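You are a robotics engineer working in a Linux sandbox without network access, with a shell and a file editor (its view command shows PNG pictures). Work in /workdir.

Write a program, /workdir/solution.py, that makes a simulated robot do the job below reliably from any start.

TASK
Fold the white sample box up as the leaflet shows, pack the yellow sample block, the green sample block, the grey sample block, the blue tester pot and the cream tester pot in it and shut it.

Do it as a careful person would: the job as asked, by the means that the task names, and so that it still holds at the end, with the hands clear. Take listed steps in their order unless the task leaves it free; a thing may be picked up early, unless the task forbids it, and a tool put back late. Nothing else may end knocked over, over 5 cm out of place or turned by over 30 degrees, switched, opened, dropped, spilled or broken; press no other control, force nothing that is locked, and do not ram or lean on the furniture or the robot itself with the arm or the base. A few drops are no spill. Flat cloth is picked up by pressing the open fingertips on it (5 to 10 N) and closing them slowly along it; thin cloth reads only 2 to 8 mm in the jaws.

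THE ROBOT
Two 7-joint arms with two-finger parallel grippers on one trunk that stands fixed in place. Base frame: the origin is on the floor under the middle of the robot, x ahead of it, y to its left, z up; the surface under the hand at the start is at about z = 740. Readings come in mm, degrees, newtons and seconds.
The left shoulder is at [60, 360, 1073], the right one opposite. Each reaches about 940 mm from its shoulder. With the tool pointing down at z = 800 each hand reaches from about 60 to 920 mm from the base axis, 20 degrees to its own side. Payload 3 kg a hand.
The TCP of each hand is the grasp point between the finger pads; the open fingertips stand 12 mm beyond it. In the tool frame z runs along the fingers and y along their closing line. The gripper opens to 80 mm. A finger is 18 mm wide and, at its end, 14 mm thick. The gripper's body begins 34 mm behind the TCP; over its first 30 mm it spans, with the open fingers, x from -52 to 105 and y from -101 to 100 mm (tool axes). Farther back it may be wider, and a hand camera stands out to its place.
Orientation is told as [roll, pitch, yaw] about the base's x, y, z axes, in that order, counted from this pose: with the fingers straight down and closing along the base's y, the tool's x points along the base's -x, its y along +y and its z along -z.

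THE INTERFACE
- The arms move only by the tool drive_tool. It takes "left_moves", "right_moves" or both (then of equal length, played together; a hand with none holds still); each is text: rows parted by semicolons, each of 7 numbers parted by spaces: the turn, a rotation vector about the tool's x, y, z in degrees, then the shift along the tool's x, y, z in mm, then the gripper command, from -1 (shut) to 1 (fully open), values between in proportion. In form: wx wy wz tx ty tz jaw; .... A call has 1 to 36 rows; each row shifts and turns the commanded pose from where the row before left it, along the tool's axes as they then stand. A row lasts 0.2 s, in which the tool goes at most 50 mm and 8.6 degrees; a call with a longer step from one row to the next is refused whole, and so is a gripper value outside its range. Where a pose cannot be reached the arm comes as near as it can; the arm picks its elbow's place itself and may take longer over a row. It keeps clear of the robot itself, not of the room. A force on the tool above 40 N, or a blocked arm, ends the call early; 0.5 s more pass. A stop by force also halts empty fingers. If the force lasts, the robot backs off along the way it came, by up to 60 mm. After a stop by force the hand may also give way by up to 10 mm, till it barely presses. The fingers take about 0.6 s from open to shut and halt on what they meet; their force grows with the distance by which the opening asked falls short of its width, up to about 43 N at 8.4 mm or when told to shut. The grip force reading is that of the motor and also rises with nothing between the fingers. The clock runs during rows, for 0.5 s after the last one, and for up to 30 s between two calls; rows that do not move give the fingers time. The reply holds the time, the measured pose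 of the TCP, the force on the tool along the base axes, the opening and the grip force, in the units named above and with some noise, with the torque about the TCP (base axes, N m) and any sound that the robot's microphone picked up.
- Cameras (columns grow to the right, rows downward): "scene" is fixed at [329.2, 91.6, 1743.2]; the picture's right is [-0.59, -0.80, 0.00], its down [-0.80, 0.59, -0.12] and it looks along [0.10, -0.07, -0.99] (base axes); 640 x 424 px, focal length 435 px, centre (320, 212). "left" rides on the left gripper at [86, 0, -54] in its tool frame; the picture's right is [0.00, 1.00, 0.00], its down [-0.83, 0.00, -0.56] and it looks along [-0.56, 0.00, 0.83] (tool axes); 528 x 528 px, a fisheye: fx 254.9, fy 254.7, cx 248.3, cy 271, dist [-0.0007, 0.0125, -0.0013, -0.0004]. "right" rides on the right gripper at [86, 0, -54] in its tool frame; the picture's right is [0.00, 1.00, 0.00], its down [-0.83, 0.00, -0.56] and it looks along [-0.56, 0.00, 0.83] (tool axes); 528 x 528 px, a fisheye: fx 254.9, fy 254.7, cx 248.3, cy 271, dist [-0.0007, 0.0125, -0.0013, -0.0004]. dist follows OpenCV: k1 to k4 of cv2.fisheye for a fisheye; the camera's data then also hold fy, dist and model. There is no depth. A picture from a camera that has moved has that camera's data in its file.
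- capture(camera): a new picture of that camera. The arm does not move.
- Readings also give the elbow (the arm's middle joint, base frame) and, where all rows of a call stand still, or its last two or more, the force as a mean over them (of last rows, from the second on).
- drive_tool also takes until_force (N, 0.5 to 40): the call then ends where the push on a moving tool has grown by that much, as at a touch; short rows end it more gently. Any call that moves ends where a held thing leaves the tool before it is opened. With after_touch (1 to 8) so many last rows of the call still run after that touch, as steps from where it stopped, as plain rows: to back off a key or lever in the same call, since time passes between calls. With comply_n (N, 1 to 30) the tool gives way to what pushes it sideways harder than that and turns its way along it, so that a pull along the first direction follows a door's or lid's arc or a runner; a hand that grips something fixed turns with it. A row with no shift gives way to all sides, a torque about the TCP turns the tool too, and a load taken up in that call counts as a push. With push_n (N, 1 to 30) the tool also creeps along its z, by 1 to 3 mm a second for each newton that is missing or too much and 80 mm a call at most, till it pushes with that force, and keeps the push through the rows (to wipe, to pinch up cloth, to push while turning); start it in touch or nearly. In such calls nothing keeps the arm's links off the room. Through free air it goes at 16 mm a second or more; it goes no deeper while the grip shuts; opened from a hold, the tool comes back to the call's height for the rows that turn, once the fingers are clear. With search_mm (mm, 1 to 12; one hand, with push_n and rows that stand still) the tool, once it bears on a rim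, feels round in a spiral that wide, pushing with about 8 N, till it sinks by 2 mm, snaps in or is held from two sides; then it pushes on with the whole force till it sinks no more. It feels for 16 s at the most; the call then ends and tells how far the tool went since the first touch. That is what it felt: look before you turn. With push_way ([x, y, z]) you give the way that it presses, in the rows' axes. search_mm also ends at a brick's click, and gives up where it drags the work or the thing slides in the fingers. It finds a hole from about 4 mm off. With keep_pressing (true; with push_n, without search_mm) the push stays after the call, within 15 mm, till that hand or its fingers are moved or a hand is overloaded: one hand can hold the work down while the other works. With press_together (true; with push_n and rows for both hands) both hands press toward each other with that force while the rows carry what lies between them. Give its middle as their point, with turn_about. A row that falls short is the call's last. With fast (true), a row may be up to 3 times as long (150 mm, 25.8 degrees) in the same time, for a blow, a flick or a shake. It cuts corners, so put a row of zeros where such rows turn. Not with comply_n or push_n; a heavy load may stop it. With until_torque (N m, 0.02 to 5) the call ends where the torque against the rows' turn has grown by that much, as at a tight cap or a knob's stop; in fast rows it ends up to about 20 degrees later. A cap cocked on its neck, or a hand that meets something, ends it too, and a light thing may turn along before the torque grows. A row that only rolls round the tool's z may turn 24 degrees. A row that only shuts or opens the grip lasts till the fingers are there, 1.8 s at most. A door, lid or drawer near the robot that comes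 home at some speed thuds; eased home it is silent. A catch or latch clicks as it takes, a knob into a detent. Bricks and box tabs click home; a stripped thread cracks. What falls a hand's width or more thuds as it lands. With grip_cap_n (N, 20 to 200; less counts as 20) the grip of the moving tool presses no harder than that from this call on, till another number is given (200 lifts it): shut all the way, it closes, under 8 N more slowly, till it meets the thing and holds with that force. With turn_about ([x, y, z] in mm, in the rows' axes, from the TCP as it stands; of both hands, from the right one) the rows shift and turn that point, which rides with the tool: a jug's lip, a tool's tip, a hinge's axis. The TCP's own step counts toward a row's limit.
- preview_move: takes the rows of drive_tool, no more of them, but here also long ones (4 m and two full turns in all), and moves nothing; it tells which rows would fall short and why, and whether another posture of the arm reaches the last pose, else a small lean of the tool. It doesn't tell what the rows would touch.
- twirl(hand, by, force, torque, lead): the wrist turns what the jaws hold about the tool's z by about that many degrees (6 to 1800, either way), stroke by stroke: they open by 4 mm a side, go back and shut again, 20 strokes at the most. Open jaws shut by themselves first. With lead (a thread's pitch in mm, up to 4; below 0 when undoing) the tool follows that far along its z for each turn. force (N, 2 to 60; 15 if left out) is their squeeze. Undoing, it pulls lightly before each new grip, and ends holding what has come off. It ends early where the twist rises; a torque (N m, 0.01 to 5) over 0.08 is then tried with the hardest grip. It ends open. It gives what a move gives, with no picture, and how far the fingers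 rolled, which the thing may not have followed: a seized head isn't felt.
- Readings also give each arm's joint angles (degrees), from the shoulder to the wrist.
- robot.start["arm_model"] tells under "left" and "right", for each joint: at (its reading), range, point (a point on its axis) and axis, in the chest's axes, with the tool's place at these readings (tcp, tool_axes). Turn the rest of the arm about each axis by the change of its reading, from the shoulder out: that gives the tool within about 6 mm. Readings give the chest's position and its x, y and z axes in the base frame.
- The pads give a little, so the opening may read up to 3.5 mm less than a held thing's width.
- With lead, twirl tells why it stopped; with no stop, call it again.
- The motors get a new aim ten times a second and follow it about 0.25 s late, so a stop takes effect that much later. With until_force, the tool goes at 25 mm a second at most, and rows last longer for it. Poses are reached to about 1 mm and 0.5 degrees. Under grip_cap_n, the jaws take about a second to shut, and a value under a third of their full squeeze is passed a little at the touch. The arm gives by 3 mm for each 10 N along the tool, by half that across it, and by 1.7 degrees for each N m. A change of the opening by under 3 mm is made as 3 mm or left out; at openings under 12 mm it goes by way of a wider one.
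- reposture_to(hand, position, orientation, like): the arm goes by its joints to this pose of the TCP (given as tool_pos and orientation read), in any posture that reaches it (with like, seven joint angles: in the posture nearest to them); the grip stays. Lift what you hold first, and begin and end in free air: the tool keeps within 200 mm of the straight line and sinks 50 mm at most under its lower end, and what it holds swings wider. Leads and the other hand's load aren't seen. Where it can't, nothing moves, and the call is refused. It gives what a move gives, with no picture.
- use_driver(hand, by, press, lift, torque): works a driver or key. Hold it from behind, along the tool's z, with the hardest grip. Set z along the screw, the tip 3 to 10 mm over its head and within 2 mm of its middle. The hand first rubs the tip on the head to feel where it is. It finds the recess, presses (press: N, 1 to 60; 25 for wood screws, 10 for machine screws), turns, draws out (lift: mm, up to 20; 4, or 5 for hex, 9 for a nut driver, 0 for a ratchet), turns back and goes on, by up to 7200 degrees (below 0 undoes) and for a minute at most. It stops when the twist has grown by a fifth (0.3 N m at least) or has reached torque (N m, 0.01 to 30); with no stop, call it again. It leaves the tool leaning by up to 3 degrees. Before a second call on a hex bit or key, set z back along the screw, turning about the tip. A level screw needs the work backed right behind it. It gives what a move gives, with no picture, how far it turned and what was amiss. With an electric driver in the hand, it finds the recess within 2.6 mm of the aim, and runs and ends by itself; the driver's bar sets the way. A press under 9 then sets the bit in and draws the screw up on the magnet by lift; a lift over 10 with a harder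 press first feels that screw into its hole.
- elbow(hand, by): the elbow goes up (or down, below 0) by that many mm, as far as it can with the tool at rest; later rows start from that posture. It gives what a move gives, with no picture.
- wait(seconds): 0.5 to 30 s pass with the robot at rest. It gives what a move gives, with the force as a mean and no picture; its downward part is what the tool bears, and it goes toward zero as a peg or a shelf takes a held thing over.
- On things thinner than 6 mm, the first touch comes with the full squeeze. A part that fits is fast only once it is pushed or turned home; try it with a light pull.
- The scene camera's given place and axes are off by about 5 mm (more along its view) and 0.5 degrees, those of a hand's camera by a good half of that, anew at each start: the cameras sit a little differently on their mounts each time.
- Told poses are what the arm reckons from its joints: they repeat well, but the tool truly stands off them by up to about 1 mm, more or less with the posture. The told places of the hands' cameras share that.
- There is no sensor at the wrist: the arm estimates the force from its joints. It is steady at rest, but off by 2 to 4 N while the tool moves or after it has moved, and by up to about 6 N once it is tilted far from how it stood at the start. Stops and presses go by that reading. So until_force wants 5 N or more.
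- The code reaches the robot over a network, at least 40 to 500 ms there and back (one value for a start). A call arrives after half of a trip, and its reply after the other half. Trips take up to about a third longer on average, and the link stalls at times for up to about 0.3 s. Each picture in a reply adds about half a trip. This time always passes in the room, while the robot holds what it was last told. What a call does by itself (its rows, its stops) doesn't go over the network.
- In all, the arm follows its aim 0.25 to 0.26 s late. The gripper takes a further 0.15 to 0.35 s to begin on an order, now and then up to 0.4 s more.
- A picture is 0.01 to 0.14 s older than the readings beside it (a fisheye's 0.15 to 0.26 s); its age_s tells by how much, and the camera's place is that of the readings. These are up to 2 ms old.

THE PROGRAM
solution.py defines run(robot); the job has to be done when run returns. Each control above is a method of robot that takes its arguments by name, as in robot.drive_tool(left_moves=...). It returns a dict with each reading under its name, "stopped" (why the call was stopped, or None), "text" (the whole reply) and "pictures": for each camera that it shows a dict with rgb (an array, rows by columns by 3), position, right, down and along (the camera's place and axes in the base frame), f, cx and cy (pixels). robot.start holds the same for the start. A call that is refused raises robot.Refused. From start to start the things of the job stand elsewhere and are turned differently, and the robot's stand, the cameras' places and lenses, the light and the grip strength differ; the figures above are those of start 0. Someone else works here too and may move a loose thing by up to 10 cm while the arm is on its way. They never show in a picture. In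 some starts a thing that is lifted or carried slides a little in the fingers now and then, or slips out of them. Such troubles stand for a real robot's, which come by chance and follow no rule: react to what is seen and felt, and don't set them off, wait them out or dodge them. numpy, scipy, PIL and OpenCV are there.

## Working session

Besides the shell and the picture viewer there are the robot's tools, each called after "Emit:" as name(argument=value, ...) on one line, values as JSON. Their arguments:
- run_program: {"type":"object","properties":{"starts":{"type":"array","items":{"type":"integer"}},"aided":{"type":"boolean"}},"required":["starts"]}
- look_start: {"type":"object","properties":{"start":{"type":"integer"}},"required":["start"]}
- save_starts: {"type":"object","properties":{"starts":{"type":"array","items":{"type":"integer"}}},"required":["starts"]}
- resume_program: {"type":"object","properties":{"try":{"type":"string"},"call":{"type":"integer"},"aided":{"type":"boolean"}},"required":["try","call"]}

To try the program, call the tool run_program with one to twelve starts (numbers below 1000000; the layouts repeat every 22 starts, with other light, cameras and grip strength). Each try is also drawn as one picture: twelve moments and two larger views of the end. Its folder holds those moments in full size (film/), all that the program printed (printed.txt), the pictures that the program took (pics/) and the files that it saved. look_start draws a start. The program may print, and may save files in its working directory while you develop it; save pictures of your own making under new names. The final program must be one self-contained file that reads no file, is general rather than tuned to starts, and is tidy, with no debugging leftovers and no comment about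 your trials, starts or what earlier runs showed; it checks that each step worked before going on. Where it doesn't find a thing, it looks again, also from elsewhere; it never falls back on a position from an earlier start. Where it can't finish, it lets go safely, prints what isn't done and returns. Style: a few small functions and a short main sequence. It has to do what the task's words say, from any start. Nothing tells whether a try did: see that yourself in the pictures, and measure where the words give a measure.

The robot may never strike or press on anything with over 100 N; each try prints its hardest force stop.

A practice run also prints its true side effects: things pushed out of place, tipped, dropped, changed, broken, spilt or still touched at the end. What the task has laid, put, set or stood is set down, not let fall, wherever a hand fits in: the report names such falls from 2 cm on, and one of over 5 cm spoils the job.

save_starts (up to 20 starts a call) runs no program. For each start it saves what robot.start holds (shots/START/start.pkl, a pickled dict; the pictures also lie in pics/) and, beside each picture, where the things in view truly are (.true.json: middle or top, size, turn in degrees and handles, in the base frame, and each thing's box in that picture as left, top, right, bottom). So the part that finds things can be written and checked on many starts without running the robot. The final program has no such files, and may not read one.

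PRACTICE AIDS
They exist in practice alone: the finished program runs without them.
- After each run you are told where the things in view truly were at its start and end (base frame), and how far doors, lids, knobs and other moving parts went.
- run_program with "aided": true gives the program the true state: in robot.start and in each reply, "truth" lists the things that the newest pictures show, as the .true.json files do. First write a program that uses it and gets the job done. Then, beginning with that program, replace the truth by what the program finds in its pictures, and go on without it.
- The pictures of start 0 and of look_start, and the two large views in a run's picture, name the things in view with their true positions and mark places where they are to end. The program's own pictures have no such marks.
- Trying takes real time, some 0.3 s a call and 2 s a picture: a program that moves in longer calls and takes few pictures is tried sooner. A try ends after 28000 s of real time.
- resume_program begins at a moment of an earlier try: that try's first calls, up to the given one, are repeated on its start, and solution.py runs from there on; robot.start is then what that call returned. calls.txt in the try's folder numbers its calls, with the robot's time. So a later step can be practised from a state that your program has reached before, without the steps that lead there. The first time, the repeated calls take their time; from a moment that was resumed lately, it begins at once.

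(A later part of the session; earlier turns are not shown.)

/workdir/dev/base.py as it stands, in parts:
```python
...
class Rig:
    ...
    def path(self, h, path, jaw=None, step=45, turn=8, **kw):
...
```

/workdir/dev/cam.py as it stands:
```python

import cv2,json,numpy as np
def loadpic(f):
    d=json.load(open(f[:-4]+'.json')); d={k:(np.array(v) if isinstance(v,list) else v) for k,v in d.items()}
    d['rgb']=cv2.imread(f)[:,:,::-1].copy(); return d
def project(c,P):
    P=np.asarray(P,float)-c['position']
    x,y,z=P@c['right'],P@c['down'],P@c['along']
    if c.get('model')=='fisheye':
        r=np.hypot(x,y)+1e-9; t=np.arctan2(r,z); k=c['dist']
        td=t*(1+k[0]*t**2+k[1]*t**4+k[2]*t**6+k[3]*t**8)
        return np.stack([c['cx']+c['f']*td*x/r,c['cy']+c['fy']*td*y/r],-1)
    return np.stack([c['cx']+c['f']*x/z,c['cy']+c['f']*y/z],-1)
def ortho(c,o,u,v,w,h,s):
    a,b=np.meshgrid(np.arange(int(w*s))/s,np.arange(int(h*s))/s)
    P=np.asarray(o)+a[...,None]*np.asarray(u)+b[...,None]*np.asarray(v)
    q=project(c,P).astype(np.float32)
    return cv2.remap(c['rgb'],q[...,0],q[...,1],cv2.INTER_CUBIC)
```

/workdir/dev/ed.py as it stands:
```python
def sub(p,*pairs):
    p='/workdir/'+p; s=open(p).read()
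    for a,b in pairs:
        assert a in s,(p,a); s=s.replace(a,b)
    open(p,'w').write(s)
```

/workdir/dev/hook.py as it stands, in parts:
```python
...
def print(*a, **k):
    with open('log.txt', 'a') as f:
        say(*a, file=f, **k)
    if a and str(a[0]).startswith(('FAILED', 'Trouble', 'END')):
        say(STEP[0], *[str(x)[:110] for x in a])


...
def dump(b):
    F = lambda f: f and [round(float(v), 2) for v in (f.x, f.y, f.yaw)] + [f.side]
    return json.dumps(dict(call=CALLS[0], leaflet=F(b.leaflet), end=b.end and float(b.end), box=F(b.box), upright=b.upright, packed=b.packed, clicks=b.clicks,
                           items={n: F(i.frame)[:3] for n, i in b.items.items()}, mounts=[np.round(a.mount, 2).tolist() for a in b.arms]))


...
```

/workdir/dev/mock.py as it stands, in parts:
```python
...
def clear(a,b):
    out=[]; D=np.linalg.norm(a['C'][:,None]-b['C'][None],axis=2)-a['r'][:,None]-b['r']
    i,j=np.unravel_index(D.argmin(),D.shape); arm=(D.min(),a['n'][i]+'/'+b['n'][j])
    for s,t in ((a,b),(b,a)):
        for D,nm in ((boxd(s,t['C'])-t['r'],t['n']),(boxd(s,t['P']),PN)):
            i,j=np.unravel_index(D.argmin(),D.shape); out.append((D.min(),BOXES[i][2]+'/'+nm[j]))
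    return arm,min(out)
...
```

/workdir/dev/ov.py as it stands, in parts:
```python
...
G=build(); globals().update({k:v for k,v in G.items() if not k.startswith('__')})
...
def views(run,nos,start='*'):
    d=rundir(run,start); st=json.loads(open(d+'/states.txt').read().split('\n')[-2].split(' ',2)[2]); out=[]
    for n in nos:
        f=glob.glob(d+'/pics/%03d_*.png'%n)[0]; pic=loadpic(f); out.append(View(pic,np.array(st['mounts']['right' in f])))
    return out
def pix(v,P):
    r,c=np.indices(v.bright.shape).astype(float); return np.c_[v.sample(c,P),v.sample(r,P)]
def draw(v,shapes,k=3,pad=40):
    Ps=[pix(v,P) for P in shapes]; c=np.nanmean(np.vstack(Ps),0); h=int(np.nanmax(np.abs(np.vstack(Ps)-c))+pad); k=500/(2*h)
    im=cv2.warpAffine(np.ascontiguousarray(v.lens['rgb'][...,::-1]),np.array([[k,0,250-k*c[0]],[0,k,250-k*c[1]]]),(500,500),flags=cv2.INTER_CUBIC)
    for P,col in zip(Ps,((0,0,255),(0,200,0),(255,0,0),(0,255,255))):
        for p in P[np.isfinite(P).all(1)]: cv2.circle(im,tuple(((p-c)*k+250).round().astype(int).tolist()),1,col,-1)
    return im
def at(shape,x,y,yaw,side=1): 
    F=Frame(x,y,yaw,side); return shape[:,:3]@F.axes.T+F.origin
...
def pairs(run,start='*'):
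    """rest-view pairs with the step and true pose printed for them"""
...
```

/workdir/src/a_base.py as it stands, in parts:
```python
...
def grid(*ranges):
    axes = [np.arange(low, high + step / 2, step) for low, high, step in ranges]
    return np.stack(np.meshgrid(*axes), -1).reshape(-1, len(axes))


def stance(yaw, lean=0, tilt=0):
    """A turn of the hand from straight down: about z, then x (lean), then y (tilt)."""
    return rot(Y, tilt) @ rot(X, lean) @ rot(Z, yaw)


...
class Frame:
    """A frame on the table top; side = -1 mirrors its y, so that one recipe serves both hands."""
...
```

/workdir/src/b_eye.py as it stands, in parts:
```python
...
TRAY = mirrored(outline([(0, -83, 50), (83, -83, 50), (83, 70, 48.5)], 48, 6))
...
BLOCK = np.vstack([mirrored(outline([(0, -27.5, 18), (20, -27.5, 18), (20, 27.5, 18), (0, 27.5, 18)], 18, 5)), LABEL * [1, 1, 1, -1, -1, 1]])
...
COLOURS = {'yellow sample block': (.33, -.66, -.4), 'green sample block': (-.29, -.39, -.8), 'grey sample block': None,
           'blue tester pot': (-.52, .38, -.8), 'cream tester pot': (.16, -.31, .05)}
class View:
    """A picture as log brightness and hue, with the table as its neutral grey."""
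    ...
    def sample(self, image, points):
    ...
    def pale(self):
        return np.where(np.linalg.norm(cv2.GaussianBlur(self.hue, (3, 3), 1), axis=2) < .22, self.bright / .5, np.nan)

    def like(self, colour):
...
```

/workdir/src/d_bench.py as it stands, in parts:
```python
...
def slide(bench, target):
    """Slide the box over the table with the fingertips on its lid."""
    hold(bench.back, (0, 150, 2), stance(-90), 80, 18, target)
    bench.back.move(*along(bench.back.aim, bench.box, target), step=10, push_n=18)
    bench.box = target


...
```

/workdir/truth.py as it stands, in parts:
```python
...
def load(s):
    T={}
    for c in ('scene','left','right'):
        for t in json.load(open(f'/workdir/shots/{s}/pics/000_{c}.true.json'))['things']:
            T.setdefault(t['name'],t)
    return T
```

Emit:
resume_program(try="064_start16", call=129, aided=true)

```text
start 16: the program ran to its end; ended at 559 s after 232 calls; force stops 0; side effects: none; picture: runs/068_start16/film.png
truly, at the start (base frame, mm): white sample box middle [470.0, 126.0, 741.0], turned -161.0 degrees; yellow sample block middle [630.0, 253.0, 749.0], turned 22.0 degrees; white sample box inside top [470.0, 124.0, 743.0], turned -161.0 degrees; green sample block middle [816.0, 247.0, 749.0], turned 10.0 degrees; grey sample block middle [635.0, -34.0, 752.0], turned -180.0 degrees; blue tester pot middle [654.0, -265.0, 749.0], turned 109.0 degrees; cream tester pot middle [674.0, -187.0, 749.0], turned -84.0 degrees; white sample box lid flap middle [567.0, -159.0, 741.0], turned to 0.0 degrees (shut 90.0, open 0.0); leaflet middle [829.0, -31.0, 873.0], turned -94.0 degrees; white sample box left lid wing middle [627.0, -40.0, 741.0], turned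 to -0.0 degrees (shut 90.0, open 0.0); white sample box lid middle [536.0, -68.0, 741.0], turned to 0.0 degrees (shut 90.0, open 0.0); white sample box inner wall middle [418.0, 276.0, 741.0], turned to -0.0 degrees (shut 90.0, open 0.0); white sample box wall top middle [427.0, 251.0, 741.0], turned to -0.0 degrees (shut 90.0, open 0.0); white sample box left front ear middle [534.0, 262.0, 741.0], turned to -0.0 degrees (shut 90.0, open 0.0); white sample box front wall middle [436.0, 226.0, 741.0], turned to -0.0 degrees (shut 90.0, open 0.0); white sample box right lid wing middle [447.0, -102.0, 741.0], turned to 0.0 degrees (shut 90.0, open 0.0)
truly, at the end (base frame, mm): white sample box middle [486.0, 34.0, 742.0], turned -179.0 degrees; yellow sample block middle [630.0, 253.0, 749.0], turned 22.0 degrees; white sample box inside top [486.0, 32.0, 743.0], turned -179.0 degrees; green sample block middle [816.0, 247.0, 749.0], turned 10.0 degrees; grey sample block middle [682.0, -19.0, 749.0], turned 176.0 degrees; blue tester pot middle [654.0, -265.0, 749.0], turned 109.0 degrees; cream tester pot middle [674.0, -187.0, 749.0], turned -84.0 degrees; white sample box lid flap middle [490.0, -267.0, 742.0], turned to 0.1 degrees (shut 90.0, open 0.0); white sample box left lid wing middle [584.0, -174.0, 742.0], turned to 0.1 degrees (shut 90.0, open 0.0); utility room door lever middle [916.0, -541.0, 1021.0], turned to -0.0 degrees (shut 0.0, open 40.0); white sample box left front ear middle [590.0, 142.0, 742.0], turned to 0.0 degrees (shut 90.0, open 0.0); white sample box inner wall middle [484.0, 192.0, 741.0], turned to -0.0 degrees (shut 90.0, open 0.0); white sample box lid middle [489.0, -172.0, 741.0], turned to 0.0 degrees (shut 90.0, open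 0.0); white sample box wall top middle [485.0, 166.0, 741.0], turned to 0.0 degrees (shut 90.0, open 0.0); white sample box front wall middle [485.0, 139.0, 742.0], turned to -0.0 degrees (shut 90.0, open 0.0); sprayer pump barrel middle [854.0, 443.0, 815.0], turned -60.0 degrees
truly, parts that move: white sample box lid flap turns from 90 (shut) to 0 (open) degrees: 0 at the start, 0 to 0.1 on the way, 0.1 at the end; white sample box left lid wing turns from 90 (shut) to 0 (open) degrees: -0 at the start, -0 to 0.1 on the way, 0.1 at the end; white sample box lid turns from 90 (shut) to 0 (open) degrees: 0 at the start, 0 to 0 on the way, 0 at the end; white sample box inner wall turns from 90 (shut) to 0 (open) degrees: -0 at the start, -0 to -0 on the way, -0 at the end; white sample box wall top turns from 90 (shut) to 0 (open) degrees: -0 at the start, -0 to -0 on the way, 0 at the end; white sample box left front ear turns from 90 (shut) to 0 (open) degrees: -0 at the start, -0 to -0 on the way, 0 at the end; white sample box front wall turns from 90 (shut) to 0 (open) degrees: -0 at the start, -0 to -0 on the way, -0 at the end; white sample box right lid wing turns from 90 (shut) to 0 (open) degrees: 0 at the start, 0 to 0.1 on the way, 0.1 at the end
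```

```bash
cd /workdir; grep 'SLIDE\|held' runs/068_start16/log.txt | cut -c1-150; grep 'test:' runs/068_start16/replies.txt | cut -c1-330
```

```text
SLIDE 6 10 [ 0.2 50.   0. ] 0.2
SLIDE 6 10 [  1.4 -49.7   0. ] 1.0
SLIDE 10 10 [ 0.4 65.4  0. ] 0.2
SLIDE 10 10 [  0.6 -64.8   0. ] 0.4
SLIDE 10 3 [ 0.6 71.4  0. ] 0.2
SLIDE 10 3 [  2.2 -74.    0. ] -0.2
SLIDE 14 10 [ 0.6 69.   0. ] 0.2
SLIDE 14 10 [  0.8 -67.3   0. ] 0.4
SLIDE 14 3 [ 0.8 76.8  0. ] -0.2
SLIDE 14 3 [  2.  -77.5   0. ] 0.2
SLIDE 18 10 [ 0.6 71.5  0. ] 0.2
SLIDE 18 10 [  0.1 -75.    0. ] 0.2
143 test:1121 B(0.7 229.4 3.1) w79.5 f[0 -2 6] 
162 test:1121 B(0.4 70.4 3.2) w79.4 f[0 2 6] 
181 test:1121 B(0.9 226.7 3.1) w79.5 f[0 -5 10] 
200 test:1121 B(0.8 70.5 3.3) w79.4 f[-1 6 11] 
219 test:1121 B(-0.8 227.2 2.9) w79.5 f[-1 -6 10] 
238 test:1121 B(1.0 69.9 3.2) w79.5 f[0 4 10] 
257 test:1121 B(0.4 227.1 3.0) w79.5 f[-1 -6 15] 
276 test:1121 B(1.3 69.8 3.2) w79.4 f[0 6 12] 
295 test:1121 B(0.3 226.7 3.2) w79.5 f[-1 -5 14] 
314 test:1121 B(2.1 70.2 3.2) w79.5 f[0 6 12] 
333 test:1121 B(0.1 225.6 3.0) w79.5 f[1 -7 17] 
352 test:1121 B(1.6 70.7 3.1) w79.5 f[0 6 19] 
```

```bash
cd /workdir; python3 - <<'E'
import sys; sys.path.insert(0,'dev')
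from ed import sub
sub('src/d_bench.py',("stance(-90), 80, 18, target)","stance(-90), 80, 13, target)"),("step=10, push_n=18)","step=4, push_n=13)"))
E
cat dev/ov.py dev/p3.py; grep -c 'items 4' runs/064_*/log.txt; grep items runs/064_*/log.txt | grep -v 'items 4$' | cut -c1-120 | head
```

```text
"""helpers: G=build(); views(run, nos); draw(view, shape, pose)"""
import sys,json,glob; sys.path[:0]=['.','dev']
import numpy as np,cv2
from cam import loadpic
def build():
    G={'note':lambda *a:None}; exec(compile(''.join(open(f).read() for f in sorted(glob.glob('src/[a-e]_*.py'))),'sol','exec'),G); return G
G=build(); globals().update({k:v for k,v in G.items() if not k.startswith('__')})
def rundir(run,start='*'): return glob.glob('runs/%03d_start%s'%(run,start))[0]
def views(run,nos,start='*'):
    d=rundir(run,start); st=json.loads(open(d+'/states.txt').read().split('\n')[-2].split(' ',2)[2]); out=[]
    for n in nos:
        f=glob.glob(d+'/pics/%03d_*.png'%n)[0]; pic=loadpic(f); out.append(View(pic,np.array(st['mounts']['right' in f])))
    return out
def pix(v,P):
    r,c=np.indices(v.bright.shape).astype(float); return np.c_[v.sample(c,P),v.sample(r,P)]
def draw(v,shapes,k=3,pad=40):
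    Ps=[pix(v,P) for P in shapes]; c=np.nanmean(np.vstack(Ps),0); h=int(np.nanmax(np.abs(np.vstack(Ps)-c))+pad); k=500/(2*h)
    im=cv2.warpAffine(np.ascontiguousarray(v.lens['rgb'][...,::-1]),np.array([[k,0,250-k*c[0]],[0,k,250-k*c[1]]]),(500,500),flags=cv2.INTER_CUBIC)
    for P,col in zip(Ps,((0,0,255),(0,200,0),(255,0,0),(0,255,255))):
        for p in P[np.isfinite(P).all(1)]: cv2.circle(im,tuple(((p-c)*k+250).round().astype(int).tolist()),1,col,-1)
    return im
def at(shape,x,y,yaw,side=1): 
    F=Frame(x,y,yaw,side); return shape[:,:3]@F.axes.T+F.origin
import re
def pairs(run,start='*'):
    """rest-view pairs with the step and true pose printed for them"""
    d=rundir(run,start); fs=sorted(glob.glob(d+'/pics/*.png'),key=lambda f:int(f.split('/')[-1].split('_')[0])); out=[]; st=None; log=[]
    rest=lambda f:np.abs(np.abs(json.load(open(f[:-4]+'.json'))['position'])-[514,300,1184]).max()<12
    for l in open((glob.glob(d+'/log.txt')+[d+'/printed.txt'])[0]):
        if l.startswith('=='): st=int(l.split()[1])
        m=re.search(r'box \[(.*?)\].*\((.*?)\)',l)
        if m: log.append((st,np.array(m[1].split(),float)-np.array(m[2].split(),float)))
    P=[(a,b) for a,b in zip(fs,fs[1:]) if 'left' in a and 'right' in b and rest(a) and rest(b)]
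    if st is not None and '== 0 ' in open((glob.glob(d+'/log.txt')+[d+'/printed.txt'])[0]).read(): P=P[1:]
    return [(s,t,[int(f.split('/')[-1].split('_')[0]) for f in p]) for (s,t),p in zip(log,P)]
import sys; sys.path[:0]=['dev']
from ov import *
S=[]; f0=G['fit']
def f(*a,**k):
    r=f0(*a,**k); S.append(r); return r
G['fit']=f
def show(run,start,idx):
    P=pairs(run,start); st=json.loads(open(rundir(run,start)+'/states.txt').read().split('\n')[-2].split(' ',2)[2]); L=Frame(*st['leaflet'])
    spots = grid((-400, 400, 7), (-400, 110, 7), (0, 0, 1)); spots = spots[(np.abs(spots[:, 0]) > 225) | (spots[:, 1] < -20)] @ L.axes.T + L.origin
    for i in idx:
        s,t,nos=P[i]; V=views(run,nos,start); o=[]
        for n in COLOURS:
            S.clear(); G['fit_item'](V,n,spots,3); p=S[-1][0]; sc=S[0][1]; S.clear(); G['fit_item'](V,n,spots[np.linalg.norm(spots[:,:2]-p[:2],axis=1)>60],3)
            o.append('%s %d %d %.2f (%.2f)'%(n[:3],*p[:2],sc,S[0][1]))
        print(run,start,s,' | '.join(o))
for a in eval(sys.argv[1]): show(*a)
runs/064_start0/log.txt:28
runs/064_start16/log.txt:19
runs/064_start2/log.txt:0
runs/064_start21/log.txt:0
runs/064_start0/log.txt:    items 3
runs/064_start0/log.txt:    items 3
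runs/064_start0/log.txt:    items 2
runs/064_start0/log.txt:    items 1
runs/064_start0/log.txt:    items 0
runs/064_start0/log.txt:    items 0
runs/064_start0/log.txt:    items 0
runs/064_start0/log.txt:    items 0
runs/064_start0/log.txt:    items 0
```

```bash
cd /workdir; cat > /tmp/g.py <<'E'
import sys; sys.path[:0]=['dev']
from ov import *
ims=[]
for st,pos,nos in ((0,(646,64,-69),(1,2)),(16,(816,247,10),(1,2))):
    P=pairs(64,st); V=views(64,P[0][2],st)
    ims+= [cv2.resize(draw(v,[at(BLOCK[::6],*pos)],pad=25),(330,330)) for v in V]
cv2.imwrite('v/s.png',np.hstack(ims))
E
python3 /tmp/g.py; python3 dev/p3.py "[(64,0,(0,5)),(64,16,(0,3))]"
```

```text
64 0 1 yel 632 239 0.72 (0.21) | gre 593 146 0.70 (0.05) | gre 326 228 0.37 (0.26) | blu 531 -122 0.87 (0.04) | cre 525 -200 0.86 (0.25)
64 0 1 yel 632 239 0.71 (0.19) | gre 673 145 0.69 (0.05) | gre 344 157 0.37 (0.26) | blu 655 -123 0.83 (0.03) | cre 650 -204 0.86 (0.24)
64 16 1 yel 629 252 0.72 (0.20) | gre 811 246 0.37 (0.02) | gre 633 -34 0.85 (0.32) | blu 652 -264 0.71 (0.03) | cre 671 -185 0.86 (0.30)
64 16 1 yel 629 252 0.72 (0.21) | gre 811 246 0.36 (0.02) | gre 680 -20 0.85 (0.37) | blu 652 -264 0.71 (0.03) | cre 672 -185 0.86 (0.30)
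```

View /workdir/v/s.png

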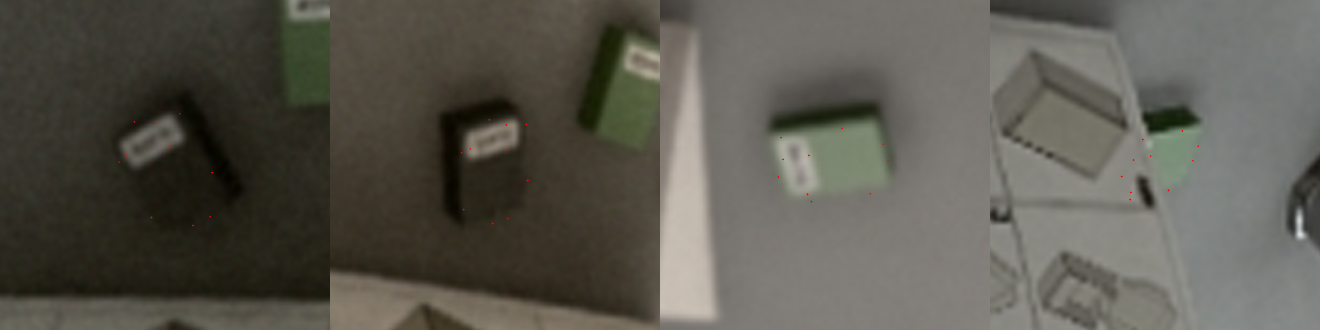

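```bash
cd /workdir; cat truth.py | head -30; cat dev/cam.py | head -20; ls shots/0 shots/0/pics; ls dev
```

```text
import json,glob
def load(s):
    T={}
    for c in ('scene','left','right'):
        for t in json.load(open(f'/workdir/shots/{s}/pics/000_{c}.true.json'))['things']:
            T.setdefault(t['name'],t)
    return T

import cv2,json,numpy as np
def loadpic(f):
    d=json.load(open(f[:-4]+'.json')); d={k:(np.array(v) if isinstance(v,list) else v) for k,v in d.items()}
    d['rgb']=cv2.imread(f)[:,:,::-1].copy(); return d
def project(c,P):
    P=np.asarray(P,float)-c['position']
    x,y,z=P@c['right'],P@c['down'],P@c['along']
    if c.get('model')=='fisheye':
        r=np.hypot(x,y)+1e-9; t=np.arctan2(r,z); k=c['dist']
        td=t*(1+k[0]*t**2+k[1]*t**4+k[2]*t**6+k[3]*t**8)
        return np.stack([c['cx']+c['f']*td*x/r,c['cy']+c['fy']*td*y/r],-1)
    return np.stack([c['cx']+c['f']*x/z,c['cy']+c['f']*y/z],-1)
def ortho(c,o,u,v,w,h,s):
    a,b=np.meshgrid(np.arange(int(w*s))/s,np.arange(int(h*s))/s)
    P=np.asarray(o)+a[...,None]*np.asarray(u)+b[...,None]*np.asarray(v)
    q=project(c,P).astype(np.float32)
    return cv2.remap(c['rgb'],q[...,0],q[...,1],cv2.INTER_CUBIC)
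shots/0:
pics
start.pkl

shots/0/pics:
000_left.json
000_left.png
000_left.true.json
000_right.json
000_right.png
000_right.true.json
000_scene.json
000_scene.png
000_scene.true.json
base.py
cal.py
cam.py
collect.py
core.py
dry.py
dry2.py
dry3.py
ed.py
eye.py
fold.py
hook.py
ik.py
kin.py
leaf.json
map.py
mock.py
off.py
ov.py
p1.py
p2.py
p3.py
q.py
sheet.py
shut.py
t1.py
t10.py
t11.py
t12.py
t13.py
t14.py
t15.py
t16.py
t17.py
t18.py
t19.py
t2.py
t20.py
t21.py
t22.py
t23.py
t24.py
t25.py
t26.py
t27.py
t28.py
t29.py
t3.py
t30.py
t3b.py
t4.py
t5.py
t6.py
t7.py
t8.py
t9.py
tr2.py
trace.py
why.py
```

```bash
cd /workdir; cat > dev/p4.py <<'E'
import sys; sys.path[:0]=['dev','.']
from ov import *
import truth
def data(s):
    T=truth.load(s); out=[]
    for c in ('left','right'):
        v=View(loadpic(f'shots/{s}/pics/000_{c}.png')); names={t['name'] for t in json.load(open(f'shots/{s}/pics/000_{c}.true.json'))['things']}
        out.append((v,names))
    return T,out
if __name__=='__main__':
  R={}
  for s in range(40):
    T,V=data(s)
    for v,names in V:
        for n in ('grey sample block','green sample block'):
            if n in names:
                t=T[n]; P=Frame(*t['centre'][:2],t['yaw'])(0,8,18)+grid((-8,8,4),(-8,8,4),(0,0,1))
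                h=[np.median(v.sample(v.hue[...,k],P)) for k in (0,1)]; b=np.median(v.sample(v.bright,P))
                if np.isfinite(b): R.setdefault(n,[]).append((*h,np.hypot(*h),b,s))
  for n,r in R.items():
    r=np.array(r); print(n,len(r)); print(np.percentile(r[:,:4],[0,3,10,50,90,97,100],axis=0).round(2).T)
E
python3 dev/p4.py 2>&1 | tail -20; python3 - <<'E'
import sys; sys.path[:0]=['/workdir/dev','/workdir']
import os; os.chdir('/workdir')
from ov import *
for v in views(64,pairs(64,0)[0][2],0):
    for y,z in ((8,18),(-16,18),(70,0)):
        P=Frame(646,64,-69)(0,y,z)+grid((-8,8,4),(-3,3,3),(0,0,1)); print(np.round([np.median(v.sample(i,P)) for i in (v.hue[...,0],v.hue[...,1],v.bright)],2),end='')
    print()
E
```

```text
grey sample block 79
[[-0.2  -0.16 -0.08  0.01  0.08  0.11  0.15]
 [-0.36 -0.32 -0.21 -0.05  0.06  0.1   0.14]
 [ 0.01  0.01  0.03  0.08  0.24  0.34  0.37]
 [-1.29 -1.1  -1.   -0.76 -0.5  -0.4  -0.19]]
green sample block 75
[[-0.37 -0.34 -0.32 -0.29 -0.24 -0.23 -0.04]
 [-0.51 -0.47 -0.43 -0.37 -0.27 -0.23 -0.09]
 [ 0.1   0.33  0.37  0.48  0.53  0.56  0.62]
 [-0.64 -0.54 -0.48 -0.24  0.02  0.1   0.17]]
[ 0.11 -0.41 -1.21][ 0.06 -0.01 -0.01][ 0.1  -0.36 -0.99]
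[ 0.1  -0.32 -1.07][ 0.05 -0.01 -0.01][ 0.12 -0.29 -0.88]
```

```bash
cd /workdir; python3 - <<'E'
import sys; sys.path.insert(0,'dev')
from ed import sub
sub('src/b_eye.py',("""        return np.where(np.linalg.norm(cv2.GaussianBlur(self.hue, (3, 3), 1), axis=2) < .22, self.bright / .5, np.nan)
""","""        \"\"\"The brightness of whatever is grey, in warm light or in cold.\"\"\"
        tint = cv2.GaussianBlur(self.hue, (3, 3), 1) @ [[4.8, .5], [1.4, -1.7]]
        return np.where(np.linalg.norm(tint, axis=2) < 1, self.bright / .7, np.nan)
"""))
E
cat > dev/p5.py <<'E'
import sys; sys.path[:0]=['dev','.']
from ov import *
from p4 import data
import pickle
from multiprocessing import Pool
LEAF=json.load(open('dev/leaf.json'))
S=[]; f0=G['fit']
def f(*a,**k):
    r=f0(*a,**k); S.append(r); return r
G['fit']=f
NAMES=[n for n in COLOURS if n[:4] in sys.argv[1]]
def one(s):
    T,V=data(s); l=LEAF[str(s%22)] if isinstance(LEAF,dict) else LEAF[s%22]; L=Frame(*l[:3]); out=[]
    spots = grid((-400, 400, 7), (-400, 110, 7), (0, 0, 1)); spots = spots[(np.abs(spots[:, 0]) > 225) | (spots[:, 1] < -20)] @ L.axes.T + L.origin
    for n in NAMES:
        c=T[n]['centre'][:2]; d=np.linalg.norm(spots[:,:2]-c,axis=1); r=[]
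        for vs in ([V[0][0]],[V[1][0]],[V[0][0],V[1][0]]):
            for sp in (spots[d<25],spots[d>65]):
                S.clear(); G['fit_item'](vs,n,sp,3); r.append((S[0][1],*S[-1][0][:2]-c))
        out.append((s,n,np.array(r)))
    return out
if __name__=='__main__':
    with Pool(2) as P: R=sum(P.map(one,range(40)),[])
    pickle.dump(R,open('/tmp/p5.pkl','wb'))
    for n in NAMES:
        A=np.array([r for s,m,r in R if m==n]); sc=A[:,:,0]
        for tag,t,f in (('best',sc[:,[0,2]].max(1),sc[:,[1,3]].max(1)),('both',sc[:,4],sc[:,5])):
            print(n[:4],tag,'true',*['%d:%.2f'%(i,t[i]) for i in np.argsort(t)[:5]],'| false',*['%d:%.2f'%(i,f[i]) for i in np.argsort(-f)[:5]])
E
head -c 200 dev/leaf.json; echo; time OMP_NUM_THREADS=1 timeout 570 python3 dev/p5.py "grey gree yell blue crea" 2>&1 | grep -v Warn | tail -12
```

```text
{"0": [715, 31, -94.0], "1": [452, 125, 85.0], "2": [701, -27, -87.0], "3": [812, -42, -86], "4": [688, -40, -91.0], "5": [502, 42, 98.0], "6": [849, 88, -82], "7": [709, 98, -92], "8": [816, 57, -90.
yell best true 28:0.66 19:0.69 3:0.72 16:0.76 6:0.76 | false 21:0.31 7:0.31 38:0.30 34:0.30 35:0.29
yell both true 37:0.39 5:0.43 3:0.46 34:0.46 2:0.47 | false 13:0.27 30:0.27 31:0.26 25:0.25 9:0.25
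gree best true 28:0.19 16:0.20 3:0.42 38:0.56 37:0.62 | false 22:0.11 32:0.11 5:0.11 3:0.10 27:0.10
gree both true 28:0.15 16:0.20 15:0.32 3:0.33 37:0.35 | false 3:0.08 21:0.07 38:0.06 32:0.06 23:0.05
grey best true 28:0.40 18:0.64 8:0.67 37:0.68 15:0.70 | false 34:0.49 13:0.45 32:0.43 21:0.42 24:0.40
grey both true 15:0.30 10:0.34 6:0.38 28:0.43 37:0.43 | false 4:0.41 24:0.40 0:0.40 30:0.38 9:0.38
blue best true 20:0.79 28:0.81 18:0.82 30:0.85 17:0.86 | false 17:0.28 12:0.13 1:0.12 19:0.12 20:0.12
blue both true 10:0.39 15:0.43 5:0.50 1:0.51 32:0.53 | false 17:0.24 12:0.13 19:0.12 30:0.10 14:0.09
crea best true 28:0.69 37:0.88 19:0.90 15:0.91 5:0.93 | false 10:0.48 14:0.45 36:0.43 32:0.42 19:0.42
crea both true 37:0.46 5:0.56 10:0.57 15:0.58 32:0.61 | false 4:0.33 10:0.33 20:0.32 19:0.31 36:0.31
real	2m53.060s
user	4m54.755s
sys	0m43.006s
```

```bash
cd /workdir; cat > /tmp/g.py <<'E'
import sys; sys.path[:0]=['dev','.']
from ov import *
from p4 import data
ims=[]
for s,n in ((28,'green'),(28,'grey'),(16,'green'),(3,'green')):
    T,V=data(s); t=T[n+' sample block']; col=[]
    for v,_ in V:
        try: col.append(cv2.resize(draw(v,[at(BLOCK[::6],*t['centre'][:2],t['yaw'])],pad=35),(230,230)))
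        except Exception: col.append(np.zeros((230,230,3),np.uint8))
    ims.append(np.vstack(col)); print(t['centre'])
cv2.imwrite('v/s.png',np.hstack(ims))
E
python3 /tmp/g.py 2>&1 | grep -v Warn
```

```text
[801.0, -148.0, 749.0]
[732.0, -32.0, 749.0]
[816.0, 247.0, 749.0]
[730.0, 204.0, 749.0]
```

View /workdir/v/s.png

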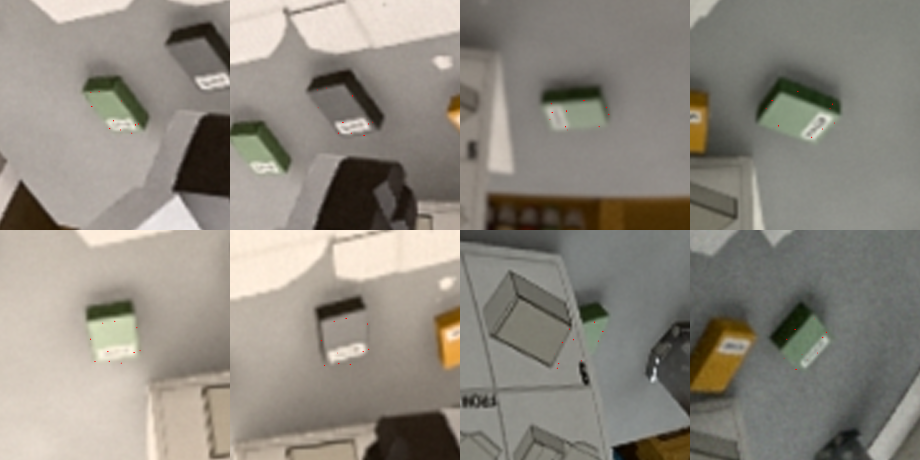

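```bash
cd /workdir; sed -n '70,86p' runs/064_start2/log.txt | cut -c1-140; sed -n '720,732p' runs/064_start2/calls.txt | tr '\n' ';'; ls runs/064_start2/pics/*.png | tail -22 | xargs -n1 basename | tr '\n' ' '; grep 'STATE 17' runs/064_start2/states.txt; cat dev/sheet.py
```

```text
    call 684 box [433.3 120.    3. ] 8:0.84 120:0.84 (1.3 1.0 -0.0)
    took grey sample block right 54.5 grey(-0.9 -1.5 -0.2)
== 17 pack a block t=1420 cpu=209
    call 703 box [433.2 120.5   2.9] 8:0.83 120:0.83 (1.2 1.5 -0.1)
    took green sample block left 39.3 green(-1.1 -0.7 -0.4)
    call 723 box [433.2 118.8   2.9] 8:0.81 120:0.81 (1.2 -0.2 -0.1)
    !! call 728 ['g:1038', 'take:552'] stopped in row 2 (left hand): the force on the tool passed its limit a []
Trouble: the left arm was held up
    call 737 box [477.5 112.5  12.8] 8:0.15 120:0.81 (-0.5 1.5 -0.2)
    call 753 box [433.9 118.    3.1] 8:0.83 120:0.83 (0.9 0.0 0.1)
    took green sample block left 54.5 green(0.2 -0.5 0.7)
== 18 shut the lid t=1557 cpu=231
    call 772 box [433.9 119.2   3.1] 8:0.84 120:0.84 (0.9 1.2 0.1)
    !! call 786 ['shut:918', 'rise:320'] stopped in row 1 (left hand): the force on the tool passed its limit a []
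Trouble: the left arm was held up
    call 798 box [437.2 125.8   4.6] 104:0.86 4:0.86 8:0.78 120:0.78 (1.2 0.8 -0.4) lf=40
 iw=87 l=94 lf=85 wt=92
720 1463.8 s wait;721 1464.0 s capture;722 1465.5 s wait;723 1465.7 s capture;724 1475.8 s reposture_to;725 1477.5 s drive_tool;726 1478.7 s wait;727 1479.0 s capture;728 1481.5 s drive_tool;729 1482.7 s wait;730 1484.0 s drive_tool;731 1485.2 s wait;732 1486.2 s drive_tool;758_left.png 760_right.png 764_left.png 778_left.png 780_right.png 785_left.png 793_left.png 795_right.png 809_left.png 811_right.png 815_left.png 829_left.png 831_right.png 835_left.png 837_right.png 855_left.png 857_right.png 861_left.png 863_right.png 900_left.png 901_right.png 902_scene.png STATE 17 {"call": 696, "leaflet": [700.25, -27.12, -86.71, 1], "end": 436.0, "box": [433.28, 120.0, 2.96, -1], "upright": true, "packed": ["yellow sample block", "cream tester pot", "blue tester pot", "grey sample block"], "clicks": 2, "items": {"green sample block": [644.28, 79.21, 93.38]}, "mounts": [[2.15, 0.44, 2.59, 0.55, 0.34, 0.69], [-2.26, 1.37, 1.21, 3.45, -0.64, -0.94]]}
import sys,cv2,glob,numpy as np
# sheet.py RUN n1 n2 ... -> v/s.png
d=glob.glob('/workdir/runs/%03d_*'%int(sys.argv[1]))[0]
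ims=[]
for n in sys.argv[2:]:
    for f in sorted(glob.glob(d+'/pics/%03d_*.png'%int(n))):
        im=cv2.imread(f); im=im[:380] if im.shape[0]==528 else cv2.resize(im,(528,380)); cv2.putText(im,f.split('/')[-1],(5,15),0,.5,(0,0,255),1); ims.append(im)
k=2 if len(ims)<=4 else 3
while len(ims)%k: ims.append(ims[0]*0)
cv2.imwrite('/workdir/v/s.png',np.vstack([np.hstack(ims[i:i+k]) for i in range(0,len(ims),k)]))
```

```bash
cd /workdir; python3 - <<'E'
import sys; sys.path[:0]=['dev','.']
from ov import *
V=views(64,[758,764,778],2)
ims=[]
for v in V:
    im=np.ascontiguousarray(v.lens['rgb'][...,::-1])
    for P,col in ((at(TRAY,433.2,118.8,2.9,-1),(0,0,255)),(at(TRAY,477.5,112.5,12.8,-1),(0,200,0))):
        p=pix(v,P)
        for q in p[np.isfinite(p).all(1)]: cv2.circle(im,tuple(q.round().astype(int).tolist()),1,col,-1)
    ims.append(im[:420]); print(v.place.round(), v.axes[:,0].round(2))
cv2.imwrite('v/s.png',np.hstack(ims))
E
```

```text
[ 516.  302. 1182.] [0. 1. 0.]
[560.  75. 907.] [-0.07  1.    0.  ]
[ 516.  302. 1182.] [0. 1. 0.]
```

View /workdir/v/s.png

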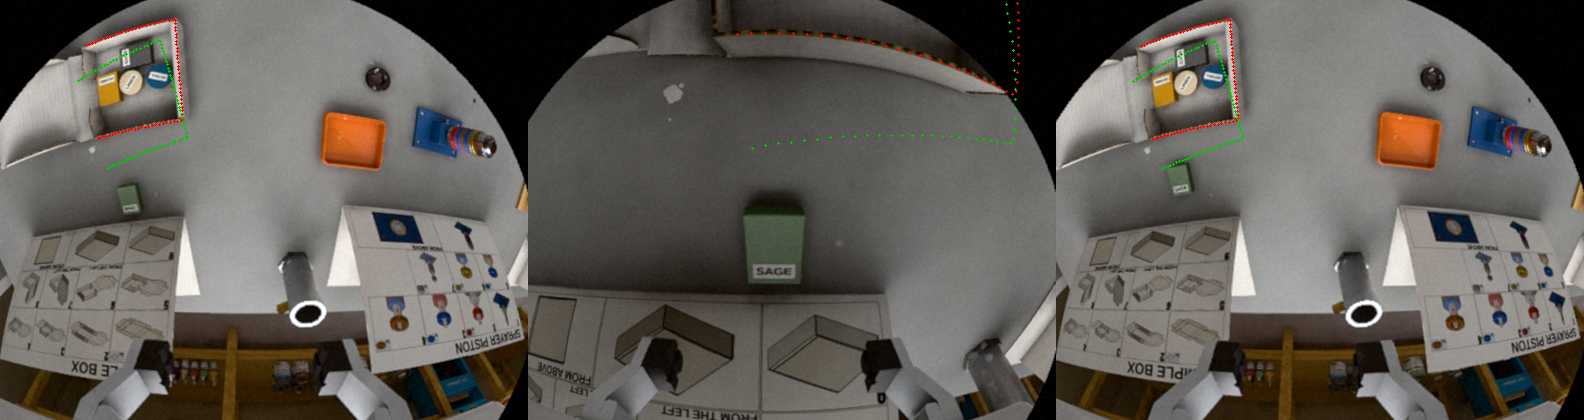

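```bash
cd /workdir; python3 - <<'E'
import sys; sys.path[:0]=['dev','.']
from ov import *
V=views(64,[785,793],2)
ims=[]
for v in V:
    im=np.ascontiguousarray(v.lens['rgb'][...,::-1])
    for P,col in ((at(TRAY,433.2,118.8,2.9,-1),(0,0,255)),(at(TRAY,477.5,112.5,12.8,-1),(0,200,0))):
        p=pix(v,P)
        for q in p[np.isfinite(p).all(1)]: cv2.circle(im,tuple(q.round().astype(int).tolist()),1,col,-1)
    ims.append(im[:400]); print(v.place.round(), v.axes[:,0].round(2))
cv2.imwrite('v/s.png',np.hstack(ims))
E
```

```text
[606.  -8. 906.] [-1.   -0.04  0.  ]
[ 516.  302. 1182.] [-0.  1.  0.]
```

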